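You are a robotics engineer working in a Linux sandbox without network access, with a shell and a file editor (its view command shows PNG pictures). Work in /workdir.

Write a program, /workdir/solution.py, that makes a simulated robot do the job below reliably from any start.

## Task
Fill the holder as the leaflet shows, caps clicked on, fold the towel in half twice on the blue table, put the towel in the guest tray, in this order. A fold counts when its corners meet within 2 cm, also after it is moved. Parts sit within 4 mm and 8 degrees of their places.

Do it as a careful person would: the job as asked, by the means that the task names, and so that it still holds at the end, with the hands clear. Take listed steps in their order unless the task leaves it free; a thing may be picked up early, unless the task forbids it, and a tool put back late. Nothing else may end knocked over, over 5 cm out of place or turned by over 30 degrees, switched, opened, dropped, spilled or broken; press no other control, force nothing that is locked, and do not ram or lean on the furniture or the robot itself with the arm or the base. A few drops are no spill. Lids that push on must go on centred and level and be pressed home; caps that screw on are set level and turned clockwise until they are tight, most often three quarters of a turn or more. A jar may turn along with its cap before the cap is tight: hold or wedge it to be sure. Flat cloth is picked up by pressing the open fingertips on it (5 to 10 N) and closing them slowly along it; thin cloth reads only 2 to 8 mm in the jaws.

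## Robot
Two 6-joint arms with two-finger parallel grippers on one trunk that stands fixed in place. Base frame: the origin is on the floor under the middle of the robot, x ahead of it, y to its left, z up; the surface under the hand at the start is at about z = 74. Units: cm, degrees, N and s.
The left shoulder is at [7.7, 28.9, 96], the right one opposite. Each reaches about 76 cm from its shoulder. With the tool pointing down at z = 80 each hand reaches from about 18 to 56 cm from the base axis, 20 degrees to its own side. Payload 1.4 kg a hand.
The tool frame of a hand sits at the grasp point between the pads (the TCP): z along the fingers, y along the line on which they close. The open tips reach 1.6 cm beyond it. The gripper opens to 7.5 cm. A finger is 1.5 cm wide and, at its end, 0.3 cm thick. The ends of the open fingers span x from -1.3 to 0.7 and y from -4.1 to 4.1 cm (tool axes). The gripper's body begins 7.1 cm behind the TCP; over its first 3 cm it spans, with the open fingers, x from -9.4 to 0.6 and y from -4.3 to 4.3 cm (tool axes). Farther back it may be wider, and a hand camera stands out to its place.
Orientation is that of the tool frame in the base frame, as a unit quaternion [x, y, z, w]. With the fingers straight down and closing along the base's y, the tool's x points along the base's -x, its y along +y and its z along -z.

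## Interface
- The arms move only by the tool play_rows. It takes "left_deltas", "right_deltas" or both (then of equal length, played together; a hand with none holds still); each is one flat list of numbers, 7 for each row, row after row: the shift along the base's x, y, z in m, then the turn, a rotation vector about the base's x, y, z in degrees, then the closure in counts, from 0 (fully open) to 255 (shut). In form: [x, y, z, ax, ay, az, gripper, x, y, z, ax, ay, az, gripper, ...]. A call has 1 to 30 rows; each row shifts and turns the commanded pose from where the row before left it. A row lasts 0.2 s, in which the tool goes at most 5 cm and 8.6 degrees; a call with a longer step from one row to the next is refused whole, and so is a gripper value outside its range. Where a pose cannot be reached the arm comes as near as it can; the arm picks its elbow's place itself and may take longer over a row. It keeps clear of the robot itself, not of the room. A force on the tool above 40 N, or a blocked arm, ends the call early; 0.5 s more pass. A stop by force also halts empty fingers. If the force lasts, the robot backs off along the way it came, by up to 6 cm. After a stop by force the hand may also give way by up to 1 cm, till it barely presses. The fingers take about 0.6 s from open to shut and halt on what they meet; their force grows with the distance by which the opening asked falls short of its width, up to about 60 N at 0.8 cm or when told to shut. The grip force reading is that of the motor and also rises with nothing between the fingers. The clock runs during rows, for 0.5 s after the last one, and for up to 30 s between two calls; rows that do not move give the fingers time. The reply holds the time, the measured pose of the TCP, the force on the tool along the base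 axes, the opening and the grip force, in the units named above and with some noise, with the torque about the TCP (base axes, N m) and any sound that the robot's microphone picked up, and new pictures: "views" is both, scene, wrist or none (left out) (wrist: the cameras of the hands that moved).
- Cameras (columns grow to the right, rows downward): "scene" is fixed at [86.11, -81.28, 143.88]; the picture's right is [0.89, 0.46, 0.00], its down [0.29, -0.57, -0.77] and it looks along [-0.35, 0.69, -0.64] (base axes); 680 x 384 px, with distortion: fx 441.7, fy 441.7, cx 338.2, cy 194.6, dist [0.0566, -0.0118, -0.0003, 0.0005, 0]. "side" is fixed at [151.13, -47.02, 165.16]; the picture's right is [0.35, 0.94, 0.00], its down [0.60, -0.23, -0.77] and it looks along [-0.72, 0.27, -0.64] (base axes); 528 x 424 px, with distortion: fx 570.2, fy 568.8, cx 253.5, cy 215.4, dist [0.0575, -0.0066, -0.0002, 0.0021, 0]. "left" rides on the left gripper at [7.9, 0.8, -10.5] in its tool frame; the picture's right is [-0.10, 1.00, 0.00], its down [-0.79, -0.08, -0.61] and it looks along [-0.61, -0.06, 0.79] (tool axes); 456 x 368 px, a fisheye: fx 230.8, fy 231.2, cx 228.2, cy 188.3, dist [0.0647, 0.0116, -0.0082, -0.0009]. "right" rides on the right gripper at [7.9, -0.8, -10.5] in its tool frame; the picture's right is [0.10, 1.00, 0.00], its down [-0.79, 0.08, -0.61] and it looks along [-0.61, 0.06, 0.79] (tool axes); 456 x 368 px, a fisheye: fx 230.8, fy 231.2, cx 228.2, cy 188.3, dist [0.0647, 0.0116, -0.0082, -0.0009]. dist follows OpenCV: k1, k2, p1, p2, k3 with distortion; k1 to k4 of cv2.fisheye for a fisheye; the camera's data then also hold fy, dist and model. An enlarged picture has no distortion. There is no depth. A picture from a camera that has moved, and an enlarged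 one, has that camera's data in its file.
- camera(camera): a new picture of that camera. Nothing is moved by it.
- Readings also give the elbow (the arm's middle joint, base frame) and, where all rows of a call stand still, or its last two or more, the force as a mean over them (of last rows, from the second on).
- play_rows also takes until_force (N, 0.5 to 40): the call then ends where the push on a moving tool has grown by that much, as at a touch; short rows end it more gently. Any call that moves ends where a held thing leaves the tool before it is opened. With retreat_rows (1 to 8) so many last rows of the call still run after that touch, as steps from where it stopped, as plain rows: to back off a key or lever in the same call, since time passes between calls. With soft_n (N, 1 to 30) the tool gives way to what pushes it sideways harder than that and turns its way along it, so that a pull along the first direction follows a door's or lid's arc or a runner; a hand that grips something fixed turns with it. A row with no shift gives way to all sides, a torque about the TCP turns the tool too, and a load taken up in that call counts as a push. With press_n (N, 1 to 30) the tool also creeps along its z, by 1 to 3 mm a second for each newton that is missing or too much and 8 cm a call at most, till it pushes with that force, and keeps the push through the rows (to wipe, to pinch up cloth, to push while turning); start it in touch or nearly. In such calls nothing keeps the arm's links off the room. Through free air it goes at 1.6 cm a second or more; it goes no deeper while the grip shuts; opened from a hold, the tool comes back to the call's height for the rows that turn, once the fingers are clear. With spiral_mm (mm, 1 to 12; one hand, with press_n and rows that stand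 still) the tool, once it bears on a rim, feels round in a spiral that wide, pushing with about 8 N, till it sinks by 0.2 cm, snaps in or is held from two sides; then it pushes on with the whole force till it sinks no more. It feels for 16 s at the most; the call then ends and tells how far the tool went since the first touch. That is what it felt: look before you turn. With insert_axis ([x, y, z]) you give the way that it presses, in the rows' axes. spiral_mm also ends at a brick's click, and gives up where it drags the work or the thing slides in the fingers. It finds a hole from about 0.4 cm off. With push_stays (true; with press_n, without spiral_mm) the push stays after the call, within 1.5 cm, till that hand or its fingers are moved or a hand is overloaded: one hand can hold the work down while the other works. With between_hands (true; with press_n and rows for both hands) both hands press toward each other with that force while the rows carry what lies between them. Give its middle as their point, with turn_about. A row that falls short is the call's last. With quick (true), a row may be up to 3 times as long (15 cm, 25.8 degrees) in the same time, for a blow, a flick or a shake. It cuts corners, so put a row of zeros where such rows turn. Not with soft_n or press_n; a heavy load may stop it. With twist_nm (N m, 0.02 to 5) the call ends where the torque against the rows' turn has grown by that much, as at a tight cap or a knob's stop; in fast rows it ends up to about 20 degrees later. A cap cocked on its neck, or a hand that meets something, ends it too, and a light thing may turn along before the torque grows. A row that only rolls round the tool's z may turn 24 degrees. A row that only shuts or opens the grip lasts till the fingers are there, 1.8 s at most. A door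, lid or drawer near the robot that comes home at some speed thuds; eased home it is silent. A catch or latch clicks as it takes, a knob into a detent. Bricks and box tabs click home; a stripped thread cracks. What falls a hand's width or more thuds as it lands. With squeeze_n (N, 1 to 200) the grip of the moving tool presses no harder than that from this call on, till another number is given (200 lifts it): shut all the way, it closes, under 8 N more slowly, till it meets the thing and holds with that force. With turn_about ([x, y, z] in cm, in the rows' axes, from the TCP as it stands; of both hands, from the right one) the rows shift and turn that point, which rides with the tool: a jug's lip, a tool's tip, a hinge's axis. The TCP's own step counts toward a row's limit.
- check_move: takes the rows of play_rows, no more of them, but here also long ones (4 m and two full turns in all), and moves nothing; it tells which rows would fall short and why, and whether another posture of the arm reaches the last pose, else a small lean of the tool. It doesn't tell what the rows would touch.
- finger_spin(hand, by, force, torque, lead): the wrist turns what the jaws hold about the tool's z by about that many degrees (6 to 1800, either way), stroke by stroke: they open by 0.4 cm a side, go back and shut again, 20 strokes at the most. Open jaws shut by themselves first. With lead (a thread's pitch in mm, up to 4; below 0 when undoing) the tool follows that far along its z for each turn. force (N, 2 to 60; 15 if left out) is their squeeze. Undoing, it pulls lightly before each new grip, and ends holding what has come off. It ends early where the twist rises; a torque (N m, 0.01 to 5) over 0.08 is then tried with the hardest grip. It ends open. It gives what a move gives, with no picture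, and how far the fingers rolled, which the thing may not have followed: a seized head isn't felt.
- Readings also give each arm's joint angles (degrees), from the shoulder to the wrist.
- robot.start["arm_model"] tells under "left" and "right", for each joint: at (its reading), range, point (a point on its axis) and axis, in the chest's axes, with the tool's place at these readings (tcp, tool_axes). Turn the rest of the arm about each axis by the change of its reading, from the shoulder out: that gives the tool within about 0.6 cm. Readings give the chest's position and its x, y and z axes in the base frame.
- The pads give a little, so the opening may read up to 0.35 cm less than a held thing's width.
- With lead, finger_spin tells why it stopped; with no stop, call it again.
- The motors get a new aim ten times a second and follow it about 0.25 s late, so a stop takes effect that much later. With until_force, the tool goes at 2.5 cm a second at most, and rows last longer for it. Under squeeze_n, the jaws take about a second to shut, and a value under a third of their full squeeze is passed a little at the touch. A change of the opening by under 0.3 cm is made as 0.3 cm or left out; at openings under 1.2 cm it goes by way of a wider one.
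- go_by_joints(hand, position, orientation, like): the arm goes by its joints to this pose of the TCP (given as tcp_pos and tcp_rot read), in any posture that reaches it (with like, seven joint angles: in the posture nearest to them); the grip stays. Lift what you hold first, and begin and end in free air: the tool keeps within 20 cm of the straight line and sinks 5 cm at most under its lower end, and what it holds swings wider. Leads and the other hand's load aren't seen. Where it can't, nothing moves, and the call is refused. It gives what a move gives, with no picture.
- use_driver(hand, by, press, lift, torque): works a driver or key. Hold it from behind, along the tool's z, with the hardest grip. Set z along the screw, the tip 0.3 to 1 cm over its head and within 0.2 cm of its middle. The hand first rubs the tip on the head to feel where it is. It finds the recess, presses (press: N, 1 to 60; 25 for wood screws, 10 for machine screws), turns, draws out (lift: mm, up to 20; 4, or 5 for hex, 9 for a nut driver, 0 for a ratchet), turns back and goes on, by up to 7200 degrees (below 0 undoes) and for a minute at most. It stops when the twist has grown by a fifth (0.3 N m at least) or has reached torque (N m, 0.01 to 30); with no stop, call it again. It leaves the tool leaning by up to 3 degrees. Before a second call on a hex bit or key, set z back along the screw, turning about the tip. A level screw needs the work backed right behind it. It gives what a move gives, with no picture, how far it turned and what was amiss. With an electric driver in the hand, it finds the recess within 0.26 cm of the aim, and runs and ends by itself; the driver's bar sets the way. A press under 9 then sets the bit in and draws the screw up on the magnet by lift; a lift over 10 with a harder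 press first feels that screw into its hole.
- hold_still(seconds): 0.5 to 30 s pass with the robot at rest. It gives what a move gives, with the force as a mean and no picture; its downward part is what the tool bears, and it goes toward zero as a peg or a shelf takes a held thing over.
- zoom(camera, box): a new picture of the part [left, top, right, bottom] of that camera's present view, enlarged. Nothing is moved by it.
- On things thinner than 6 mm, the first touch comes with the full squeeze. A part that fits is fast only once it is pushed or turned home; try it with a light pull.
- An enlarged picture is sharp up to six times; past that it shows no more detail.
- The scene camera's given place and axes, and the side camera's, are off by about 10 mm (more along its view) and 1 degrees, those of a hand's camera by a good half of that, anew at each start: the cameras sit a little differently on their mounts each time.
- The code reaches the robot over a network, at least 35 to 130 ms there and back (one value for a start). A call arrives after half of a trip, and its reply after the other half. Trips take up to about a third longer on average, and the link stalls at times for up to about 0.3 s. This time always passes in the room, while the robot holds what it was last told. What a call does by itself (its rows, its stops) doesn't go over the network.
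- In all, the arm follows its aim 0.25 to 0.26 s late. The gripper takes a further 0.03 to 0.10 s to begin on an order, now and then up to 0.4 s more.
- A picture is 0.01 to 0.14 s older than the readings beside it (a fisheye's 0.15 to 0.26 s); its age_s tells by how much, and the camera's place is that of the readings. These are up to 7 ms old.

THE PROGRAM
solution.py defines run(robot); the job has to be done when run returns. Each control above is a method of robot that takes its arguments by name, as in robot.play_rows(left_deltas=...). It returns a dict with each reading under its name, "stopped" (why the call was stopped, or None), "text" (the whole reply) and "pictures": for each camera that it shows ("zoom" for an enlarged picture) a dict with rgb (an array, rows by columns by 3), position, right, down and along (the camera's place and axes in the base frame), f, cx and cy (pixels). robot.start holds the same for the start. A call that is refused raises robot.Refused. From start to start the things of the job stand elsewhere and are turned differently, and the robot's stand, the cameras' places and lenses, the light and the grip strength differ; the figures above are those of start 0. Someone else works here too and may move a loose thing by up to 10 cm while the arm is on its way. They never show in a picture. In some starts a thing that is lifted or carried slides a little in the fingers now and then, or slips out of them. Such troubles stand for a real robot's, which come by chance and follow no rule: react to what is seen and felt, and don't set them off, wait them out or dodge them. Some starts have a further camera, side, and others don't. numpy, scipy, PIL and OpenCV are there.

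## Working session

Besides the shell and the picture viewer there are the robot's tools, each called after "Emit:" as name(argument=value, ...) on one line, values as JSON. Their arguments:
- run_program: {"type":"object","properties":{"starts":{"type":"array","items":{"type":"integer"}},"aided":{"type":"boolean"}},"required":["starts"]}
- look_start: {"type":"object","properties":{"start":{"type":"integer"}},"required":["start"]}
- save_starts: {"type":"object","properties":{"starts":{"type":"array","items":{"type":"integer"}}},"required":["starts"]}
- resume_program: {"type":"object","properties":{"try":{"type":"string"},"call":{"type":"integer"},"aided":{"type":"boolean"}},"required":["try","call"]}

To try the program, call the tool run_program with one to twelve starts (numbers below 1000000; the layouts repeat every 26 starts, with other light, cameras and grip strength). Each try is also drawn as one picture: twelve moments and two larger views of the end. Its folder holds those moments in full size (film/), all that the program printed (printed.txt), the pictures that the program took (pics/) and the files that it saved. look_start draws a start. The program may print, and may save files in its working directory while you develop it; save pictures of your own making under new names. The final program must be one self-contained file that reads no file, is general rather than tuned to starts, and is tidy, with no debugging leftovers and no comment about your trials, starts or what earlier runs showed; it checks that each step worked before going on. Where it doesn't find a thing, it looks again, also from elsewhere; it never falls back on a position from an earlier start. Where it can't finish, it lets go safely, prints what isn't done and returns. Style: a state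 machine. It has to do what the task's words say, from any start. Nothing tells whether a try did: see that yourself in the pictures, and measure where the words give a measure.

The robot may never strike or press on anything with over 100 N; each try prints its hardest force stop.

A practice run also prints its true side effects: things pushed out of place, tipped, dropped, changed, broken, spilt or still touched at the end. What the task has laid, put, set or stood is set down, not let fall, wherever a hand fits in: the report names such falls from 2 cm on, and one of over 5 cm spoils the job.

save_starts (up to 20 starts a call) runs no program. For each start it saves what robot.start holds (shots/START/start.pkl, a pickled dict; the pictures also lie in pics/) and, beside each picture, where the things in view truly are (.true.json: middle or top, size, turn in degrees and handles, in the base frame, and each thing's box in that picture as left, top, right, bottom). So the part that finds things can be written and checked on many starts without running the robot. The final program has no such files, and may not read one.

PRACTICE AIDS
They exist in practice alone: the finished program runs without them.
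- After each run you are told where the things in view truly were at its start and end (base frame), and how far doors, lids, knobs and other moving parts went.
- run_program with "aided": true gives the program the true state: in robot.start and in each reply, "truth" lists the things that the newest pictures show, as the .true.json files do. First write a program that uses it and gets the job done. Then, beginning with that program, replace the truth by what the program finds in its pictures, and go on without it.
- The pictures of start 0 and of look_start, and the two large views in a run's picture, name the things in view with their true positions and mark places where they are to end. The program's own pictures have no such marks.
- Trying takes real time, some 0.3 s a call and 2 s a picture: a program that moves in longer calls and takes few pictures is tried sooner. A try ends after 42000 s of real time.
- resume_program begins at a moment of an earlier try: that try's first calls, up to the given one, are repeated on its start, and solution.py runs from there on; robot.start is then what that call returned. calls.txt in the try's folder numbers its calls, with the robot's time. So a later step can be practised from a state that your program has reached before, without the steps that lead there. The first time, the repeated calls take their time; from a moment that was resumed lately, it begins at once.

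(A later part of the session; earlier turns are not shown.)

```bash
cd /workdir && cat src/a_geometry.py src/b_vision.py
```

```text
"""Fill the bottle holder, click the caps on, fold the towel twice and lay it in the guest tray.

The cameras calibrate the arms on the things that stand on the table; a state machine then works
through the job and looks after every step. Units: cm, degrees, N. Poses are 4 x 4 matrices.
"""
import cv2
import numpy as np
from scipy import ndimage
from scipy.spatial import cKDTree
from scipy.spatial.transform import Rotation

HANDS = ('left', 'right')
UP = np.array([0.0, 0.0, 1.0])
TABLE_Z = 74.0


class Trouble(Exception):
    """A step did not go as planned; the state machine decides what comes next."""


# ---------------------------------------------------------------------------------------------
# Geometry
# ---------------------------------------------------------------------------------------------

def norm(v):
    return np.linalg.norm(v, axis=-1)


def unit(v):
    return v / (norm(v)[..., None] + 1e-12)


def wrap(degrees):
    return (degrees + 180) % 360 - 180


def azimuth(v):
    return np.degrees(np.arctan2(v[..., 1], v[..., 0]))


def level(degrees):
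    """The level unit vector with this azimuth."""
    a = np.radians(degrees)
    return np.stack([np.cos(a), np.sin(a), 0 * a], -1)


def at_height(point, z):
    return np.array([point[0], point[1], z], float)


def shift(v):
    v = np.asarray(v, float)
    pose = np.tile(np.eye(4), v.shape[:-1] + (1, 1))
    pose[..., :3, 3] = v
    return pose


def turn(axis, degrees):
    """Rotation about x (0), y (1) or z (2); takes arrays of angles too."""
    a = np.radians(degrees)
    i, j = (axis + 1) % 3, (axis + 2) % 3
    pose = np.tile(np.eye(4), np.shape(a) + (1, 1))
    pose[..., i, i] = pose[..., j, j] = np.cos(a)
    pose[..., j, i] = np.sin(a)
    pose[..., i, j] = -np.sin(a)
    return pose


def twist(step):
    """Pose from a shift (first three numbers) and a rotation vector (last three)."""
    pose = shift(step[:3])
    pose[:3, :3] = Rotation.from_rotvec(step[3:], degrees=True).as_matrix()
    return pose


def difference(a, b):
    """Shift and rotation vector, along the base axes, that lead from pose a to pose b."""
    spin = Rotation.from_matrix(b[..., :3, :3] @ np.swapaxes(a[..., :3, :3], -1, -2))
    return np.concatenate([b[..., :3, 3] - a[..., :3, 3], spin.as_rotvec(degrees=True)], -1)


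def stepped(pose, step):
    """The pose, shifted and turned in place along the base axes."""
    moved = twist(step) @ pose
    moved[:3, 3] = pose[:3, 3] + step[:3]
    return moved


def between(a, b, shares):
    step = difference(a, b)
    return np.array([stepped(a, step * share) for share in shares])


def raised(pose, height):
    return shift(np.multiply.outer(height, UP)) @ pose


def carry(pose, points):
    return np.asarray(points, float) @ np.swapaxes(pose[..., :3, :3], -1, -2) + (
        pose[..., None, :3, 3] if pose.ndim > 2 else pose[:3, 3])


def place(pose):
    return pose[..., :3, 3]


def flat_pose(x, y, yaw, z=TABLE_Z):
    return shift([x, y, z]) @ turn(2, yaw)


def grid(*axes):
    return np.stack(np.meshgrid(*axes, indexing='ij'), -1).reshape(-1, len(axes)).astype(float)


inverse = np.linalg.inv
FINGERS_DOWN = np.diag([-1.0, 1.0, -1.0, 1.0])


def tool_pose(point, heading, tilt=0.0, roll=0.0):
    """Fingers down, then tilted so that they point toward the heading."""
    return shift(point) @ turn(2, heading) @ turn(1, -np.asarray(tilt)) @ turn(2, roll) @ FINGERS_DOWN


class Linkage:
    """Kinematics of one arm: yaw, three pitches, a sideways swing and a roll."""

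    AXES = (2, 1, 1, 1, 0, 2)
    OFFSETS = ((0, 0, 0), (2, 0, 0), (0, 0, 26.4), (24.5, 0, 6), (0, 0, -7.4), (0, 0, 0))
    TCP = np.array([4.4, 0, 16.63])
    # Mass (kg), the link that bears it and its place on that link.
    MASSES = ((1.2, 1, (0, 0, 13.2)), (0.9, 2, (12.2, 0, 3)), (0.45, 3, (0, 0, -3.7)),
              (0.4, 4, (0, 0, -3)), (0.55, 5, (-0.5, 0, -9)))
    STIFFNESS = np.radians([80, 80, 80, 10, 10, 10])

    def __init__(self, hand):
        self.side = 1 if hand == 'left' else -1
        self.base = np.array([6.0, 30.0 * self.side, 96.0])
        self.low = np.array([-160.5 - 12.5 * self.side, -88, -88, -178, -88, -118])
        self.high = np.array([160.5 - 12.5 * self.side, 118, 85, -2, 88, 118])

    def angles(self, reading):
        q, side = reading, self.side
        return np.array([-side * q[0], q[1], q[3] - 90, q[4] - 90, side * (q[5] - 90), side * q[6]])

    def links(self, angles):
        """Poses of the six links and of the tool."""
        pose, poses = shift(self.base), []
        for joint, (axis, offset) in enumerate(zip(self.AXES, self.OFFSETS)):
            pose = pose @ shift(offset) @ turn(axis, angles[..., joint])
            poses.append(pose)
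        return np.stack(poses + [pose @ FINGERS_DOWN @ shift(self.TCP)], -3)

    def tool(self, angles):
        return self.links(angles)[..., 6, :, :]

    def joint_axes(self, links):
        return np.stack([links[..., joint, :3, axis] for joint, axis in enumerate(self.AXES)], -2)

    def torques(self, angles):
        """What gravity asks of each joint, in N m."""
        links = self.links(angles)
        axes, total = self.joint_axes(links), np.zeros(angles.shape)
        for mass, link, point in self.MASSES:
            lever = place(links[..., link, :, :] @ shift(point))[..., None, :] - place(links)[..., :6, :]
            total += (np.cross(lever, -0.0981 * mass * UP) * axes).sum(-1) * (np.arange(6) <= link)
        return total

    def strain(self, angles, point, force):
        """How far the joints must be commanded past these angles to push on a point with this force."""
        links = self.links(angles)
        torques = (np.cross(point - place(links)[:6], force) * self.joint_axes(links)).sum(-1) / 100
        return torques / self.STIFFNESS

    def solve(self, pose):
        """Joint angles for tool poses, and how many cm farther the arm could stretch."""
        wrist = place(pose @ shift(-self.TCP)) - self.base
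        yaw = azimuth(wrist)
        m = turn(2, -yaw) @ pose @ FINGERS_DOWN
        swing = -np.arcsin(np.clip(m[..., 1, 2], -1, 1))
        pitch = np.arctan2(m[..., 0, 2], m[..., 2, 2])
        roll = np.arctan2(m[..., 1, 0], m[..., 1, 1])
        out = norm(wrist[..., :2]) - 2 + 7.4 * np.sin(pitch)
        high = wrist[..., 2] + 7.4 * np.cos(pitch)
        upper, fore = 26.4, np.hypot(24.5, 6)
        cosine = (out ** 2 + high ** 2 - upper ** 2 - fore ** 2) / (2 * upper * fore)
        bend = np.arccos(np.clip(cosine, -1, 1))
        shoulder = np.arctan2(out, high) - np.arctan2(fore * np.sin(bend), upper + fore * np.cos(bend))
        elbow = bend - np.pi / 2 + np.arctan2(6, 24.5)
        rest = np.degrees(np.stack([shoulder, elbow, pitch - shoulder - elbow, swing, roll], -1))
        return wrap(np.concatenate([np.asarray(yaw)[..., None], rest], -1)), upper + fore - np.hypot(out, high)

    def slack(self, angles):
        """Degrees left to the nearest joint limit."""
        return np.minimum(angles - self.low, self.high - angles).min(-1)


# ---------------------------------------------------------------------------------------------
# Pictures
# ---------------------------------------------------------------------------------------------

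GREEN, ORANGE, BLUE, PINK, PURPLE, WHITE, TABLE, YELLOW, BROWN, OTHER, DARK, UNSEEN = range(12)
BOTTLES = (GREEN, ORANGE, BLUE, PINK, PURPLE)
CAP = WHITE
NAMES = ('shampoo', 'hair oil', 'body wash', 'lotion', 'talc', 'cap')

# Each colour is a segment in the plane of log(R/G) and log(B/G), counted from the table's blue.
PALETTE = ((GREEN, (-0.20, -0.50), (-0.65, -0.68)), (GREEN, (-0.25, -0.35), (-0.55, -0.60)),
           (ORANGE, (0.66, -0.80), (0.85, -1.45)), (BLUE, (-0.33, 0.20), (-0.65, 0.33)),
           (PINK, (0.60, -0.04), (0.85, 0.05)), (PURPLE, (0.45, 0.27), (0.62, 0.46)),
           (WHITE, (0.19, -0.20), (0.27, -0.33)), (TABLE, (-0.06, 0.03), (0.04, -0.04)),
           (YELLOW, (0.39, -0.75), (0.50, -1.60)), (BROWN, (0.52, -0.36), (0.58, -0.66)),
           (OTHER, (0.30, -0.48), (0.34, -0.56)))
RING_COLOURS = ((GREEN, TABLE), (ORANGE, BROWN), (BLUE, TABLE), (PINK, PURPLE), (PURPLE, PINK, TABLE))

# Round things as (radius, height) from their foot.
BODY = ((1.45, 0.0), (1.6, 0.2), (1.6, 5.6), (1.28, 6.2))
NECK = ((0.72, 6.2), (0.72, 7.0), (0.57, 7.2))
SHAKER = ((1.45, 0.0), (1.6, 0.2), (1.6, 6.2), (1.5, 6.6))
LID = ((1.25, 0.0), (1.25, 1.55), (1.1, 1.7))
RING = ((2.2, 0.0),)
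CIRCLE = level(np.arange(0.0, 360.0, 10.0))


def colour_table():
    chroma = grid(*[(np.arange(256) - 128) / 64] * 2)
    distance = np.full((len(chroma), DARK), 9.0)
    for colour, start, end in PALETTE:
        along = np.subtract(end, start)
        share = np.clip((chroma - start) @ along / (along @ along), 0, 1)
        distance[:, colour] = np.minimum(distance[:, colour], norm(chroma - start - share[:, None] * along))
    return distance.argmin(1).astype(np.uint8).reshape(256, 256)


COLOUR_TABLE = colour_table()


class View:
    """A picture with its lens, its camera's pose and a colour label for each pixel."""

    def __init__(self, picture, blue=None):
        u, _, vt = np.linalg.svd(np.c_[picture['right'], picture['down'], picture['along']])
        self.given = shift(picture['position'])
        self.given[:3, :3] = u @ vt
        self.pose = self.given
        self.focal = np.array([picture['f'], picture.get('fy', picture['f'])], float)
        self.centre = np.array([picture['cx'], picture['cy']], float)
        self.fisheye = picture.get('model') == 'fisheye'
        self.k = np.zeros(5) if picture.get('dist') is None else np.array(picture['dist'], float)
        self.image = cv2.GaussianBlur(picture['rgb'].astype(np.float32), (0, 0), 0.7)
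        self.size = np.array(self.image.shape[1::-1])
        logs, light = np.log(self.image + 4), self.image.max(-1)
        chroma = logs[..., ::2] - logs[..., 1:2]
        self.blue = self.table_blue(chroma[::3, ::3].reshape(-1, 2), light[::3, ::3].ravel(), blue)
        index = np.clip((chroma - self.blue[:2]) * 64 + 128.5, 0, 255).astype(np.uint8)
        self.labels = COLOUR_TABLE[index[..., 0], index[..., 1]]
        dull = np.isin(self.labels, (WHITE, OTHER))
        dark = (light < self.blue[2] * np.where(dull, 0.62, 0.22)).astype(np.uint8)
        thick = cv2.morphologyEx(dark, cv2.MORPH_OPEN, np.ones((4, 4), np.uint8)) & dark
        if self.fisheye:
            # A small dark patch on its own is the shaded side of something white, not a part of the robot.
            _, patches, stats, _ = cv2.connectedComponentsWithStats(dark)
            small = (stats[:, 4] < 1000) & (np.bincount(patches.ravel(), thick.ravel()) > 0)
            dark[small[patches] & (self.labels == WHITE) & (light > 0.2 * self.blue[2])] = 0
        self.labels[dark > 0] = OTHER
        self.labels[thick & dark > 0] = DARK

    @staticmethod
    def table_blue(chroma, light, known):
        """Chroma and brightness of the table in this picture: the reference for all colours."""
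        guess = np.array([-0.21, 0.18, 105.0]) if known is None else known
        near = (norm(chroma - guess[:2]) < (0.2 if known is None else 0.06)) & (light > 40)
        if near.mean() < (0.03 if known is None else 0.08):
            return guess
        for _ in range(5):
            middle = np.median(chroma[near], 0)
            near = (norm(chroma - middle) < 0.09) & (light > 40)
        return np.r_[middle, np.median(light[near])]

    @property
    def eye(self):
        return self.pose[:3, 3]

    def scale(self, point):
        """Pixels to the cm at that point."""
        return self.focal[0] / norm(point - self.eye)

    def project(self, points):
        local = (np.asarray(points, float) - self.eye) @ self.pose[:3, :3]
        k, side = self.k, local[..., :2]
        if self.fisheye:
            radius = norm(side) + 1e-9
            angle = np.minimum(np.arctan2(radius, local[..., 2]), 1.5)
            xy = side * (angle * np.polyval(np.r_[k[::-1], 1], angle ** 2) / radius)[..., None]
        else:
            xy = self.distort(np.clip(side / np.maximum(local[..., 2:], 1e-3), -9, 9))
        return xy * self.focal + self.centre

    def distort(self, xy):
        k, square = self.k, np.minimum((xy ** 2).sum(-1, keepdims=True), 2)
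        radial = 1 + square * (k[0] + square * (k[1] + square * k[4]))
        return xy * (radial + 2 * (xy @ k[[3, 2]])[..., None]) + square * k[[3, 2]]

    def bearing(self, pixels):
        """Unit vectors in the camera's own axes."""
        seen = (np.asarray(pixels, float) - self.centre) / self.focal
        if self.fisheye:
            radius = angle = norm(seen)[..., None] + 1e-9
            for _ in range(8):
                angle = radius / np.polyval(np.r_[self.k[::-1], 1], angle ** 2)
            return np.concatenate([seen / radius * np.sin(angle), np.cos(angle)], -1)
        xy = seen
        for _ in range(6):
            xy = xy + seen - self.distort(xy)
        return unit(np.concatenate([xy, np.ones_like(xy[..., :1])], -1))

    def ray(self, pixels):
        return self.bearing(pixels) @ self.pose[:3, :3].T

    def on_plane(self, pixels, z):
        ray = self.ray(pixels)
        return self.eye + ray * (z - self.eye[2]) / ray[..., 2:]

    @staticmethod
    def sample(image, pixels, fill=0, blend=cv2.INTER_LINEAR):
        flat = np.asarray(pixels, np.float32).reshape(-1, 2)
        rows = np.resize(flat, (len(flat) // 512 + 1, 512, 2))
        values = cv2.remap(image, rows, None, blend, borderMode=cv2.BORDER_CONSTANT, borderValue=(fill,) * 3)
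        return values.reshape(-1, *image.shape[2:])[:len(flat)].reshape(np.shape(pixels)[:-1] + image.shape[2:])

    def label(self, pixels):
        return self.sample(self.labels, pixels, UNSEEN, cv2.INTER_NEAREST)

    def label_at(self, points):
        return self.label(self.project(points))

    def hull(self, points):
        return cv2.convexHull(self.project(points).astype(np.float32))[:, 0]


def solid(profile):
    return np.concatenate([CIRCLE * radius + height * UP for radius, height in profile])


def shape_of(kind):
    """Parts of a thing, each as profile, colours and the height under which it is ignored."""
    if kind == CAP:
        return [(LID, (WHITE,), -1)]
    if kind == PURPLE:
        return [(SHAKER, (PURPLE, WHITE), -1)]
    return [(BODY, (kind, WHITE) + (BROWN,) * (kind == ORANGE), -1), (NECK, (WHITE,), -1)]


def middle_of(kind):
    return UP * (0.85 if kind == CAP else 3.3)


def width_of(kind):
    return 2.5 if kind == CAP else 3.2


def resting(kind, foot, heading=0.0, attitude=0.0):
    """The pose of a thing over this point, tipped toward the heading by the attitude (0: it stands)."""
    middle, angle = middle_of(kind), np.radians(attitude)
    height = middle[2] * abs(np.cos(angle)) + width_of(kind) / 2 * abs(np.sin(angle))
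    return raised(shift(foot), height) @ turn(2, heading) @ turn(1, attitude) @ shift(-middle)


def hulls_of(view, shape, pose):
    return [view.hull(carry(pose, solid(profile))) for profile, _, _ in shape]


def inside(polygon, pixels, margin=0.0):
    """Which pixels lie in a convex polygon that has been grown by the margin."""
    sides = np.roll(polygon, -1, 0) - polygon
    outward = unit(np.c_[sides[:, 1], -sides[:, 0]])
    return ((pixels[:, None] - polygon) * outward).sum(-1).max(1) < margin


def silhouette(view, profile, pose, count):
    """Evenly spread points on a part's outline, in its own axes, and their normals in the picture."""
    points = solid(profile)
    pixels = view.project(carry(pose, points))
    start = cv2.convexHull(pixels.astype(np.float32), returnPoints=False)[:, 0]
    end = np.roll(start, -1)
    sides = pixels[end] - pixels[start]
    way = np.r_[0, np.cumsum(norm(sides) + 1e-9)]
    steps = (np.arange(count) + 0.5) / count * way[-1]
    k = np.searchsorted(way, steps) - 1
    share = ((steps - way[k]) / (way[k + 1] - way[k]))[:, None]
    return points[start[k]] * (1 - share) + points[end[k]] * share, unit(np.c_[sides[k, 1], -sides[k, 0]])


def find_edges(view, pixels, normals, reach, colours):
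    """How far along each normal the given colours end, and how clear that edge is (0 to 1)."""
    step = max(0.5, reach / 14)
    width = max(2, round(2.5 / step))
    count = int(reach / step) + width + 3
    way = np.arange(-count, count + 1) * step
    lines = pixels[:, None] + normals[:, None] * way[:, None]
    labels = view.label(lines)
    kernel = np.r_[np.ones(width), 0, -np.ones(width)] / width
    drop, plain = (ndimage.correlate1d(np.isin(labels, some).astype(float), kernel, axis=1, mode='nearest')
                   * (abs(way) <= reach) for some in (colours, colours[:1]))
    drop = np.where(drop.max(1, keepdims=True) > 0.7, drop, np.maximum(drop, plain))
    hidden = ndimage.correlate1d((labels >= DARK).astype(float), np.maximum(-kernel, 0), axis=1, mode='nearest')
    best = (drop * (1 - 0.4 * (way / reach) ** 2)).argmax(1)
    slope = norm(np.gradient(view.sample(view.image, lines), axis=1))
    offset = way[best]
    for _ in range(3):
        weight = slope ** 2 * np.exp(-0.5 * ((way - offset[:, None]) / max(1.5, step * 1.2)) ** 2) + 1e-9
        offset = weight @ way / weight.sum(1)
    row = np.arange(len(pixels))
    return offset, np.clip((drop[row, best] - 0.4) / 0.4, 0, 1) * (hidden[row, best] < 0.6)


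def trace(view, shape, pose, reach, covers):
    """A thing's visible outline: its points, their normals, the measured pixels and their weights."""
    hulls, found = hulls_of(view, shape, pose), []
    for index, (profile, colours, floor) in enumerate(shape):
        points, normals = silhouette(view, profile, pose, 24 if index else 48)
        pixels = view.project(carry(pose, points))
        keep = points[:, 2] > floor
        for hull in list(covers) + hulls[index + 1:]:
            keep &= ~inside(hull, pixels, 1.5)
        if keep.any():
            offset, weight = find_edges(view, pixels[keep], normals[keep], reach, colours)
            found.append((points[keep], normals[keep], pixels[keep] + normals[keep] * offset[:, None], weight))
    return [np.concatenate(column) for column in zip(*found)]


def fit_outline(view, shape, pose, freedom, reach, covers=()):
    """Moves a thing within the given freedoms (steps of one sigma) till its outline fits the picture.

    Gives the pose, the share of the outline that fits, and the sum of the normals' outer products.
    """
    freedom = np.asarray(freedom, float)
    scale = view.scale(place(pose))
    amounts, nudges = np.zeros(len(freedom)), np.eye(len(freedom)) * 1e-3
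    for pixels_off in (max(reach * scale, 3), max(reach * scale / 2.5, 2.5), max(0.12 * scale, 2)):
        outline = trace(view, shape, stepped(pose, amounts @ freedom), pixels_off, covers)
        if not outline or outline[3].sum() < 4:
            return pose, 0.0, np.zeros((2, 2))
        points, normals, measured, clear = outline
        misses = [((view.project(carry(stepped(pose, (amounts + nudge) @ freedom), points)) - measured)
                   * normals).sum(1) for nudge in np.vstack([0 * amounts, nudges])]
        slopes, change = (np.array(misses[1:]) - misses[0]).T / 1e-3, 0 * amounts
        for widen in (3, 2, 1, 1, 1, 1):
            miss = misses[0] + slopes @ change
            weight = clear / (1 + (miss / (widen * max(pixels_off / 3, 0.8))) ** 2) ** 2
            normal = slopes.T @ (slopes * weight[:, None]) + np.eye(len(amounts))
            change = -np.linalg.solve(normal, amounts + slopes.T @ (weight * misses[0]))
        amounts = amounts + change
    good = clear * (abs(misses[0] + slopes @ change) < max(1.1, 0.09 * scale))
    return stepped(pose, amounts @ freedom), good.sum() / max(len(good), 24), (normals * good[:, None]).T @ normals


def spot(view, shape, pose, reach, covers=()):
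    """Fits an outline by sliding it across the line of sight; a thing that lies is turned as well."""
    sight = unit(place(pose) - view.eye)
    across = unit(np.cross(sight, view.pose[:3, 1]))
    freedom = np.c_[5 * np.array([across, np.cross(sight, across)]), np.zeros((2, 3))]
    if abs(pose[2, 2]) < 0.5:
        freedom = np.r_[freedom, [[0, 0, 0, 0, 0, 15]]]
    return fit_outline(view, shape, pose, freedom, reach, covers)


def end_vote(view, kind, pose):
    """Looks at the end that faces the camera: 1 if it suits this pose, -1 if it is the other end, else 0.

    The foot of a cap shows its dark bore, the top of the shaker its six holes.
    """
    top = (view.eye - place(pose)) @ pose[:3, 2] > 0
    centre = middle_of(kind) * 2 * top
    sight = view.eye - carry(pose, centre)
    sharpness = unit(sight) @ pose[:3, 2] * (1 if top else -1) * view.focal[0] / norm(sight)
    pixels = view.project(carry(pose, CIRCLE * np.array([0.4, 0.68, 0.8, 1.05])[:, None, None] + centre))
    if kind not in (CAP, PURPLE) or sharpness < (4 if kind == CAP else 6) or np.mean(view.label(pixels[3]) == kind) < 0.9:
        return 0
    light = np.log(view.sample(view.image, pixels).sum(-1) + 9)
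    if kind == CAP:
        bore = np.median(light[3]) - np.median(light[0])
        marked = int(bore > 0.28) - int(abs(bore) < 0.1)
        return -marked if top else marked
    holes = abs(np.fft.rfft(light[1:3])[:, 6]).max() / 18
    marked = int(holes > 0.035) - int(holes < 0.02)
    return marked if top else -marked


def best_match(view, kind, pose, reach):
    """Slides a thing's mask over the labels near its pose: the best pose and its score."""
    scale = view.scale(place(pose))
    hulls = hulls_of(view, shape_of(kind), pose)
    corners, zoom = np.concatenate(hulls), min(1, 5 / scale)
    rim = max(2, round(0.5 * scale * zoom))
    origin = corners.min(0) - (rim + 1) / zoom
    size = np.ceil((corners.max(0) - origin) * zoom + rim + 2).astype(int)
    if size.max() > 200 or size.min() < 5:
        return pose, -1.0
    masks = [cv2.fillConvexPoly(np.zeros(size[::-1], np.uint8), np.round((hull - origin) * zoom * 16).astype(np.int32),
                                1, shift=4) for hull in hulls]
    whole = np.max(masks, 0)
    inner = cv2.dilate(whole, np.ones((3, 3), np.uint8)) if rim > 2 else whole
    around = cv2.dilate(whole, cv2.getStructuringElement(cv2.MORPH_ELLIPSE, (2 * rim + 1,) * 2)) > inner
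    span = int(reach * scale * zoom) + 1
    window = np.stack(np.meshgrid(np.arange(-span, size[0] + span), np.arange(-span, size[1] + span)), -1)
    labels = view.label(window / zoom + origin)

    def cover(mask, values):
        table = np.array([values.get(colour, 0) for colour in range(UNSEEN + 1)], np.float32)
        return cv2.matchTemplate(table[labels], mask.astype(np.float32), cv2.TM_CCORR) / max(mask.sum(), 1)

    if kind == CAP:
        nearby = {WHITE: 1.2, YELLOW: 0.8, OTHER: 0.6, BROWN: 0.4, DARK: 0.3, UNSEEN: 0.3}
        score = cover(whole, {WHITE: 1}) - cover(around, {**dict.fromkeys(BOTTLES, 0.2), **nearby})
    else:
        body = masks[0] > masks[1] if len(masks) > 1 else whole
        shades = {kind: 1, WHITE: 0.8, DARK: 0.3, OTHER: 0.3, BROWN: 0.9 * (kind == ORANGE)}
        score = (np.minimum(cover(body, {kind: 2.5, BROWN: shades[BROWN]}), cover(body, shades))
                 - cover(around, {kind: 1.2, WHITE: 0.45, OTHER: 0.25, BROWN: 0.4}))
        if len(masks) > 1:
            score -= 0.25 * (1 - cover(masks[1], {WHITE: 1, OTHER: 0.7}))
    row, column = np.unravel_index(score.argmax(), score.shape)
    middle = carry(pose, middle_of(kind))
    moved = view.on_plane(view.project(middle) + np.array([column - span, row - span]) / zoom, middle[2])
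    return shift(moved - middle) @ pose, float(score[row, column])


class Sighting:
    """A thing found in a picture, refined from a rough pose with the score of its mask."""

    def __init__(self, view, kind, pose, score):
        self.kind, self.height = kind, carry(pose, middle_of(kind))[2]
        pose, self.fit, self.spread = spot(view, shape_of(kind), pose, 0.5)
        self.pixel, self.quality = view.project(carry(pose, middle_of(kind))), self.fit * score
        self.heading, self.attitude = (azimuth(pose[:3, 2]), 90) if pose[2, 2] < 0.5 else (0, 0)

    def point(self, view):
        return view.on_plane(self.pixel, self.height)


def detect(view, kind, fallen=False):
    """All things of a kind that stand on the table or, if they may have fallen, lie there."""
    _, _, stats, centres = cv2.connectedComponentsWithStats((view.labels == kind).astype(np.uint8))
    found, reach = [], 1.2 if kind == CAP else 3
    for area, centre in zip(stats[1:, 4], centres[1:]):
        if area < 8 or view.ray(centre)[2] > -0.12:
            continue
        point = view.on_plane(centre, TABLE_Z + middle_of(kind)[2])
        if norm(point[:2] - (25, 0)) > 85 or not 1.5 < area / view.scale(point) ** 2 < (14 if kind == CAP else 70):
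            continue
        matches = [best_match(view, kind, shift(at_height(point, TABLE_Z)), reach)]
        if fallen and view.scale(point) * width_of(kind) > (16 if kind == CAP else 12):
            foot = at_height(view.on_plane(centre, TABLE_Z + width_of(kind) / 2), TABLE_Z)
            lying = [best_match(view, kind, resting(kind, foot, heading, 90), reach) for heading in range(0, 360, 15)]
            matches += sorted(lying, key=lambda match: -match[1])[:4]
        sightings = [Sighting(view, kind, pose, score) for pose, score in matches if score > (0.3 if fallen else 0.42)]
        found += [sighting for sighting in sightings if sighting.fit > 0.4]
    found.sort(key=lambda sighting: sighting.attitude / 900 - sighting.quality)
    apart = 2 if kind == CAP else 4
    return [sighting for index, sighting in enumerate(found)
            if all(norm(sighting.point(view) - better.point(view)) > apart for better in found[:index])]


def match_plan(views, z, template, centre, reach, yaws, cell=0.5):
    """Searches for a flat pattern at height z. Gives x, y, yaw and the score of the best place.

    The template lists groups of points, each with the worth of the colours that may show there.
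    """
    margin = int(max(norm(points).max() for points, _ in template) / cell) + 2
    count = 2 * int(reach / cell) + 1
    axis = (np.arange(count + 2 * margin) - margin - count // 2) * cell
    cells = grid(axis + centre[0], axis + centre[1], [z])
    labels = np.array([view.label_at(cells) for view in views])
    seen = np.maximum((labels < DARK).sum(0), 1)
    maps = []
    for _, values in template:
        table = np.array([values.get(colour, 0) for colour in range(UNSEEN + 1)], np.float32)
        maps.append((table[labels].sum(0) / seen).astype(np.float32).reshape(len(axis), -1))
    best = np.array([0, 0, 0, -np.inf])
    for yaw in yaws:
        score = np.zeros((count, count), np.float32)
        for (points, _), worth in zip(template, maps):
            steps = np.round(points @ turn(2, yaw)[:2, :2].T / cell).astype(int) + margin
            score += sum(worth[i:i + count, j:j + count] for i, j in steps) / len(points)
        score = cv2.GaussianBlur(score, (3, 3), 0.6)
        i, j = np.unravel_index(score.argmax(), score.shape)
        if score[i, j] > best[3]:
            best = np.array([centre[0] + axis[i + margin], centre[1] + axis[j + margin], yaw, score[i, j]])
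    return best[:3], best[3]


def fingertip(lights, guess, reach=34, fine=4):
    """The pixel of the very end of a finger: it is what stays dark in all pictures of its camera."""
    left, top = int(guess[0]) - reach, int(guess[1]) - reach
    patches = np.array([light[top:top + 3 * reach, left:left + 2 * reach] for light in lights])
    brightest, light = (cv2.resize(patch, None, fx=fine, fy=fine, interpolation=cv2.INTER_CUBIC)
                        for patch in (patches.max(0), patches.mean(0)))
    _, blobs = cv2.connectedComponents((brightest < 0.65).astype(np.uint8))
    sizes = np.bincount(blobs[-1], minlength=2)[1:]
    finger = blobs == sizes.argmax() + 1
    row = finger.any(1).argmax()
    if not sizes.any() or row < 5 * fine or finger[row:row + 6 * fine].sum() > 45 * fine ** 2:
        return None
    column = int(np.flatnonzero(finger[row]).mean())
    corner = np.array([max(0, column - 7 * fine), row - 4 * fine])
    window = np.s_[corner[1]:row + 7 * fine, corner[0]:column + 7 * fine]
    near = cv2.dilate(finger.astype(np.uint8), np.ones((4 * fine + 1,) * 2, np.uint8))[window] > 0
    light = light[window]
    rows, columns = np.nonzero(near & (light < (np.median(light[~near]) + np.median(light[finger[window]])) / 2))
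    end = rows <= rows.min() + 2 * fine
    tip = rows.min() + np.searchsorted(np.cumsum(np.bincount(rows[end] - rows.min())), fine * fine)
    return (corner + [columns[end].mean() + 0.5, tip + 0.5]) / fine - 0.5 + [left, top]
```

```bash
cd /workdir && cat src/e_arm.py src/g_towel.py
```

```text
# ---------------------------------------------------------------------------------------------
# Arms: shapes, routes and moves in true (calibrated) poses
# ---------------------------------------------------------------------------------------------

FULL_OPENING = 7.5
CEILING = TABLE_Z + 8.8
ROW_UNITS = np.array([100, 100, 100, 1, 1, 1])
# Degrees by which each joint's command must turn to take up the play that friction leaves.
PLAY = np.array([0.35, 0.7, 0.7, 0.7, 0.6, 0.6])


def hand_balls(opening, side):
    """Balls (x, y, z, radius in tool axes) that fill the fingers, the gripper's body and the camera."""
    balls = [(8.6, 0.75 * side, -12, 1.6)] + [(x, 0, -12.2, 0.8) for x in (0, 2, 4, 6)]
    balls += [(-4.4, 0, z, 3.0) for z in (-11, -14, -17)]
    balls += [(x, y, -7.9, 1.4) for x in (-8.4, -5.8, -3.2, -0.7) for y in (-2.8, 0, 2.8)]
    for z, back in ((1.3, -0.5), (0.4, -1.4), (-0.7, -2.3), (-2, -3.2), (-3.6, -4.6), (-5.4, -8.6)):
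        radius = max(0.3, 0.17 + 0.13 * (1.6 - z))
        for x in np.linspace(0.65 - radius, back + radius, int((0.65 - back) / 1.6) + 2):
            balls += [(x, sign * (opening / 2 + radius), z, radius) for sign in (-1, 1)]
    return np.array(balls, float)


def eased(count):
    """Shares of a way for so many rows, gentle at both ends."""
    share = np.arange(count + 1) / count
    return share + 0.6 * share * (1 - share) * (2 * share - 1)


class Link:
    """The connection to the robot, with its newest readings."""

    def __init__(self, robot):
        self.robot = robot
        self.readings = dict(robot.start)
        self.snaps = 0

    def call(self, control, **arguments):
        try:
            reply = getattr(self.robot, control)(**arguments)
        except self.robot.Refused as refusal:
            raise Trouble(f'{control} was refused: {refusal}') from refusal
        self.readings.update(reply)
        self.snaps += 'snap' in str(reply.get('heard'))
        return reply

    def play(self, rows, **options):
        """Plays rows for one arm or both; gives the reply of the last call."""
        count = max(len(part) for part in rows.values())
        for start in range(0, count, 30):
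            deltas = {f'{arm.hand}_deltas': [float(value) for value in np.ravel(part[start:start + 30])]
                      for arm, part in rows.items()}
            reply = self.call('play_rows', **deltas, **options)
            for arm, part in rows.items():
                arm.follow(np.array(part[start:start + 30], float), reply['stopped'] or '', 'press_n' in options)
            if reply['stopped']:
                break
        return reply


class Arm:
    def __init__(self, hand, link, scene):
        self.hand, self.link, self.scene = hand, link, scene
        self.calibration = scene.calibration
        self.linkage = self.calibration.linkages[hand]
        self.closure = 0.0
        self.drift = np.eye(4)
        self.command, self.lag, self.sense = self.read_pose, np.zeros(6), np.ones(6)
        self.load = self.grasp = self.other = None

    def reading(self, name):
        return self.link.readings[f'{self.hand}_{name}']

    @property
    def angles(self):
        return self.linkage.angles(self.reading('joint angles'))

    @property
    def gap(self):
        return self.reading('finger_gap')

    @property
    def read_pose(self):
        pose = shift(self.reading('tcp_pos'))
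        pose[:3, :3] = Rotation.from_quat(self.reading('tcp_rot')).as_matrix()
        return pose

    @property
    def pose(self):
        """Where the tool truly is."""
        error = self.calibration.true_links(self.hand, self.angles)[6] @ inverse(self.linkage.tool(self.angles))
        return self.drift @ error @ self.read_pose

    def follow(self, rows, stopped, pressed):
        """Keeps track of the commanded pose and closure through rows that have been played."""
        way = [self.command]
        for row in rows:
            way += [stepped(way[-1], row[:6] * ROW_UNITS * share) for share in (0.25, 0.5, 0.75, 1)]
        self.command, self.closure = way[-1], rows[-1, 6]
        if "row's line" in stopped:
            self.command = min(way, key=lambda pose: norm(place(pose) - place(self.read_pose)))
        elif stopped or pressed:
            self.command = self.read_pose

    def catch_up(self):
        """In free air the tool rests near its command; where it does not, the command was misjudged."""
        step = difference(self.command, self.read_pose)
        astray = norm(step[:3]) > 0.9 or norm(step[3:]) > 3
        if astray:
            self.command = self.read_pose
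        return astray

    def heading_to(self, point):
        return azimuth(point - self.linkage.base)

    def reach(self, poses):
        """Joint readings for true poses, and the slack that they leave."""
        return self.calibration.angles_for(self.hand, inverse(self.drift) @ poses)

    def balls(self, angles, opening, loaded=True, as_read=False):
        """Centres and radii of balls that fill the forearm, the hand and its load."""
        links = self.linkage.links(angles) if as_read else self.drift @ self.calibration.true_links(self.hand, angles)
        parts = [(2, np.array([[x, 0, 5, 3.8] for x in (0, 8, 16, 24)], float)),
                 (3, np.array([[0, 0, 0, 4], [5, 0, -7.4, 3.2]])), (6, hand_balls(opening, self.linkage.side))]
        if loaded and self.load is not None:
            heights = (0.85,) if self.load.kind == CAP else (1.2, 3.5, 5.8)
            parts.append((6, np.c_[carry(self.grasp, np.outer(heights, UP)), np.full(len(heights), 1.7)]))
        centres = np.concatenate([carry(links[..., link, :, :], balls[:, :3]) for link, balls in parts], -2)
        return centres, np.concatenate([balls[:, 3] for _, balls in parts])

    def body_room(self, angles, opening, guard=0.9):
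        """Clearance from the robot's body, truly and as the robot's own guard reckons it."""
        centres, radii = self.balls(angles, opening)
        guarded = body_gap(self.balls(angles, opening, as_read=True)[0]) - guard
        return (np.minimum(body_gap(centres), guarded) - radii).min(-1)

    def room(self, angles):
        """Clearance in transit: above all loose things, and away from the leaflet and the robot."""
        centres, radii = self.balls(angles, self.gap)
        theirs, their_radii = self.other.balls(self.other.angles, self.other.gap)
        theirs, their_radii = theirs[their_radii > 1.3], their_radii[their_radii > 1.3]
        gap = np.minimum(centres[..., 2] - CEILING, self.scene.gap(centres, self.scene.things) - 1)
        gap = np.minimum(gap, (norm(centres[..., None, :] - theirs) - their_radii).min(-1) - 2)
        return np.minimum((gap - radii).min(-1), self.body_room(angles, self.gap))

    def route(self, goal):
        """Joint waypoints from here to the goal angles that keep clear of everything."""
        start, shares = self.angles, np.linspace(0, 1, 13)[:, None]
        needed = min(0.8, *(self.room(np.array([start, goal])) - 0.4))
        if self.room(start + (goal - start) * shares).min() >= needed:
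            return [start, goal]
        middle = self.calibration.true_links(self.hand, (start + goal) / 2)[6]
        heading, vias = self.heading_to(place(middle)), []
        for out, up, tilt in grid([0, -8, 8, -16, 16], [0, 4, 8, 14, 20], [0, 15, 35]):
            via, slack = self.reach(stepped(middle, np.r_[level(heading) * out + UP * up, level(heading - 90) * tilt]))
            if slack > 1:
                vias.append(via)
        for via in sorted(vias, key=lambda via: norm(via - start) + norm(via - goal)):
            if self.room(np.r_[start + (via - start) * shares, via + (goal - via) * shares]).min() >= needed:
                return [start, via, goal]
        raise Trouble(f'the {self.hand} arm has no free route')

    def rows(self, read_poses, opening=None):
        """Rows that lead through these poses (as read); the fingers go to the opening on the way."""
        steps = difference(read_poses[:-1], read_poses[1:]) / ROW_UNITS
        closure = self.closure if opening is None else 255 * (1 - opening / FULL_OPENING)
        return np.c_[steps, np.full(len(steps), closure)]

    @staticmethod
    def row_count(read_poses, speed):
        """How many rows a finely sampled way needs at this speed (cm a row)."""
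        steps = difference(read_poses[:-1], read_poses[1:])
        longest = np.maximum(norm(steps[:, :3]) / min(speed, 4.6), norm(steps[:, 3:]) / 8).max()
        return int(np.ceil(1.32 * longest * len(steps) + 1e-6))

    def play(self, rows, **options):
        """Plays rows; a stop that was not asked for is trouble."""
        reply = self.link.play({self: rows}, **options)
        stopped = reply['stopped'] or ''
        if stopped and ('left the tool' in stopped or 'until_force' not in options):
            raise Trouble(f'the {self.hand} arm stopped: {stopped}')
        return reply

    def travel(self, goal, opening=None):
        """Goes through free air to a pose above the loose things."""
        self.drift = np.eye(4)
        angles, slack = self.reach(goal)
        if slack < -1:
            raise Trouble(f'the {self.hand} arm cannot reach that pose')
        self.lag = np.zeros(6)
        self.catch_up()
        self.pass_through(np.array(self.route(angles)), opening)
        if self.catch_up():
            self.line(goal)

    def pass_through(self, waypoints, opening):
        way = np.r_[0, np.cumsum(norm(np.diff(waypoints, axis=0)) + 1e-6)]
        ahead = difference(self.linkage.tool(waypoints[0]), self.command)

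        def poses(shares):
            angles = np.stack([np.interp(shares * way[-1], way, joint) for joint in waypoints.T], -1)
            return np.array([stepped(pose, ahead * (1 - share)) for pose, share in zip(self.linkage.tool(angles), shares)])

        self.play(self.rows(poses(eased(self.row_count(poses(np.linspace(0, 1, 41)), 4.6))), opening))

    def aim_for(self, goal):
        """The joint angles to command for a true pose, given the lag that friction was seen to leave."""
        angles, slack = self.reach(goal)
        if np.min(slack) < -4:
            raise Trouble(f'the {self.hand} arm cannot reach that pose')
        return angles + self.lag

    def leg(self, start, end, speed):
        return between(start, end, eased(self.row_count(np.array([start, end]), speed)))[1:]

    def line_rows(self, goal, speed=2.5, opening=None):
        poses = self.leg(self.command, self.linkage.tool(self.aim_for(goal)), speed)
        return self.rows(np.concatenate([[self.command], poses]), opening)

    def line(self, goal, speed=2.5, opening=None, **options):
        return self.play(self.line_rows(goal, speed, opening), **options)

    def pass_by(self, goals):
        """Goes through true poses that lie close together, one to a row."""
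        return self.play(self.rows(np.concatenate([[self.command], self.linkage.tool(self.aim_for(np.array(goals)))])))

    def approach(self, goal, speed=2.0):
        """Comes down to a pose with each joint turning its usual way at the end, so that its lag repeats."""
        now, angles = self.linkage.solve(self.command)[0], self.aim_for(goal)
        if not self.lag.any():
            self.sense = np.sign(angles - self.aim_for(raised(goal, 1.0)))
            self.sense[[0, 4, 5]] = 1, -1, 1
        via, end = self.linkage.tool(np.array([angles - self.sense * np.maximum(self.sense * (angles - now), PLAY), angles]))
        self.play(self.rows(np.concatenate([[self.command], self.leg(self.command, via, 2), [via], self.leg(via, end, speed)])))
        if norm(self.miss(goal)) > 1.6:
            raise Trouble(f'something holds the {self.hand} arm back')
        self.lag = angles - self.reach(self.pose)[0]

    def miss(self, goal):
        return place(self.pose) - place(goal)

    def push(self, start, point, forces):
        """From the command `start`, at which it just touches, the tool bears down on a point with these forces."""
        angles = self.linkage.solve(start)[0]
        strain = self.linkage.strain(angles, carry(start @ inverse(self.pose), point), -UP)
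        count = self.row_count(self.linkage.tool(angles + np.outer(np.linspace(*forces, 5), strain)), 1.2)
        poses = self.linkage.tool(angles + np.outer(np.linspace(*forces, count + 1), strain))
        return self.play(self.rows(np.concatenate([[self.command], poses[1:]])))

    def grip(self, opening, rows=1, **options):
        closures = np.linspace(self.closure, 255 * (1 - opening / FULL_OPENING), rows + 1)[1:]
        return self.play(np.c_[np.zeros((rows, 6)), closures], **options)

    def lifted(self, pose, opening, loaded=True):
        """The pose straight above this one at which hand and load are over the loose things."""
        balls = hand_balls(opening, self.linkage.side)
        lowest = (carry(pose, balls[:, :3])[..., 2] - balls[:, 3]).min(-1)
        if loaded and self.load is not None:
            lowest = np.minimum(lowest, place(pose @ self.grasp)[..., 2] - 0.5)
        return raised(pose, np.maximum(CEILING + 1.0 - lowest, 0))

    def rise(self):
        """Straight up out of the work, as far as needed and as far as the arm can."""
        pose = self.pose
        way = between(pose, self.lifted(pose, self.gap), np.linspace(0, 1, 11))
        way = way[:max(1, np.argmin(np.r_[self.reach(way)[1] > -2, False]))]
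        if norm(place(way[-1]) - place(pose)) > 0.5:
            self.line(way[-1])

    def park(self):
        side = self.linkage.side
        home = tool_pose([20, 50 * side, 100], 55 * side, 15)
        if norm(place(self.pose) - place(home)) > 4:
            self.rise()
            self.travel(home)

    def look(self):
        """Takes a picture with the hand's camera and lets the scene take it in."""
        picture = self.link.call('camera', camera=self.hand)['pictures'][self.hand]
        return self.take_in(picture)

    def take_in(self, picture):
        calibration = self.calibration
        view = self.scene.view(self.hand, picture, self.angles)
        self.drift = np.eye(4)
        if self.gap > FULL_OPENING - 0.05:
            calibration.add_fingertips(view, self.read_pose)
        covers = [] if self.load is None else hulls_of(view, shape_of(self.load.kind), self.pose @ self.grasp)
        view.seen = self.scene.observe(view, covers)
        calibration.aim(view)
        drift = twist(calibration.values[calibration.blocks[self.hand][calibration.DRIFT]])
        self.drift = view.pose @ drift @ inverse(view.pose)
        return view


# ---------------------------------------------------------------------------------------------
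# The towel: seeing it, pinching it and leading it
# ---------------------------------------------------------------------------------------------

LONG, SHORT = 39.5, 26.0
DIAGONAL = np.hypot(LONG, SHORT)
CLOTH_Z = TABLE_Z + 0.35
NIP = np.array([0.2, 0.0, 1.6])
CELL = 0.25


def disc(radius):
    return cv2.getStructuringElement(cv2.MORPH_ELLIPSE, (2 * round(radius / CELL) + 1,) * 2)


class Footprint:
    """The towel from above, as the part of a plane that all pictures show covered by it."""

    def __init__(self, scene, views, around, z=CLOTH_Z, reach=40):
        axis = np.arange(-reach, reach, CELL)
        self.cells = grid(axis + around[0], axis + around[1], [z]).reshape(len(axis), len(axis), 3)
        labels = np.array([view.label_at(self.cells) for view in views])
        self.seen = (labels < DARK).any(0)
        bare = (labels == TABLE).any(0)
        yellow = ((labels == YELLOW).sum(0) > 0.4 * (labels < DARK).sum(0)) & ~bare
        yellow = cv2.morphologyEx(yellow.astype(np.uint8), cv2.MORPH_OPEN, disc(0.25))
        cloth = cv2.morphologyEx(yellow, cv2.MORPH_CLOSE, disc(2.0)) & ~bare
        count, parts, stats, _ = cv2.connectedComponentsWithStats(cloth)
        self.mask = ndimage.binary_fill_holes(parts == (1 + stats[1:, 4].argmax() if count > 1 else -1))
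        self.points = self.cells[self.mask]
        self.area = len(self.points) * CELL ** 2


def nip_pose(point, heading, tilt):
    """The tool's pose with the fingertips at this point."""
    return tool_pose(point, heading, tilt) @ shift(-NIP)


def nip_of(pose):
    return place(pose @ shift(NIP))


def postures(arm, points, heading, tilt, leeway=60):
    """For each point, the free stance (heading, tilt) nearest to the wanted one, and what it costs."""
    options = grid(np.linspace(-leeway, leeway, 9), np.arange(-30, 85, 7.5))
    stance = options + np.multiply.outer(heading + 0 * points[:, 0], (1, 0))[:, None]
    poses = nip_pose(np.repeat(points[:, None], len(options), 1), stance[..., 0], stance[..., 1])
    slack = arm.reach(poses)[1]
    cost = (abs(options[:, 0]) / 30 + abs(options[:, 1] - np.reshape(tilt, (-1, 1))) / 30 + 8 / np.clip(slack, 0.5, 16))
    cost[slack < 1.5] = np.inf
    balls = hand_balls(0, arm.linkage.side)
    balls = balls[balls[:, 2] < -3][::2]
    centres = carry(poses[slack >= 1.5], balls[:, :3])
    room = np.minimum(np.minimum(arm.scene.gap(centres), body_gap(centres) - 1.5), centres[..., 2] - TABLE_Z - 0.5)
    room = (room - balls[:, 3]).min(-1)
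    cost[slack >= 1.5] += np.where(room > 0.3, 1 / np.clip(room, 0.3, 3), np.inf)
    best = cost.argmin(1)
    return stance[np.arange(len(points)), best], cost.min(1)


def glide(paths, speed=3.0, **options):
    """Leads the fingertips of one hand or both through points, each with its stance, in step."""
    count = len(next(iter(paths.values())))
    ways = {}
    for arm, path in paths.items():
        keys = np.concatenate([[arm.command], arm.linkage.tool(arm.aim_for(nip_pose(path[:, :3], path[:, 3], path[:, 4])))])
        ways[arm] = keys @ shift(NIP)
    steps = np.array([difference(keys[:-1], keys[1:]) for keys in ways.values()])
    time = np.r_[0, np.cumsum(np.maximum(norm(steps[..., :3]) / speed, norm(steps[..., 3:]) / 7).max(0) + 1e-6)]
    moments = np.interp(eased(int(np.ceil(1.32 * time[-1]))) * time[-1], time, np.arange(count + 1))
    legs = np.minimum(moments.astype(int), count - 1)
    rows = {arm: arm.rows(np.array([between(keys[leg], keys[leg + 1], [moment - leg])[0] for leg, moment in zip(legs, moments)])
                          @ shift(-NIP)) for arm, keys in ways.items()}
    reply = next(iter(paths)).link.play(rows, **options)
    if reply['stopped'] and 'until_force' not in options:
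        raise Trouble(f'the hands stopped: {reply["stopped"]}')


def pinch(arm, point, stance, opening=3.5, press=6):
    """Presses the open fingertips on the cloth and closes them slowly. Tells whether they hold it."""
    pose = nip_pose(at_height(point, CLOTH_Z), *stance)
    arm.travel(arm.lifted(pose, opening), opening)
    arm.approach(raised(pose, 1.5))
    arm.line(raised(pose, -0.1), 0.7)
    arm.grip(opening, 3, press_n=press, insert_axis=[0, 0, -1], squeeze_n=200)
    for rows in (8, 2):
        arm.link.play({arm: np.c_[np.zeros((rows, 6)), np.linspace(arm.closure, 255, rows + 1)[1:]]},
                      **(dict(press_n=press, insert_axis=[0, 0, -1]) if rows > 2 else {}))
    return arm.gap > 0.1
```

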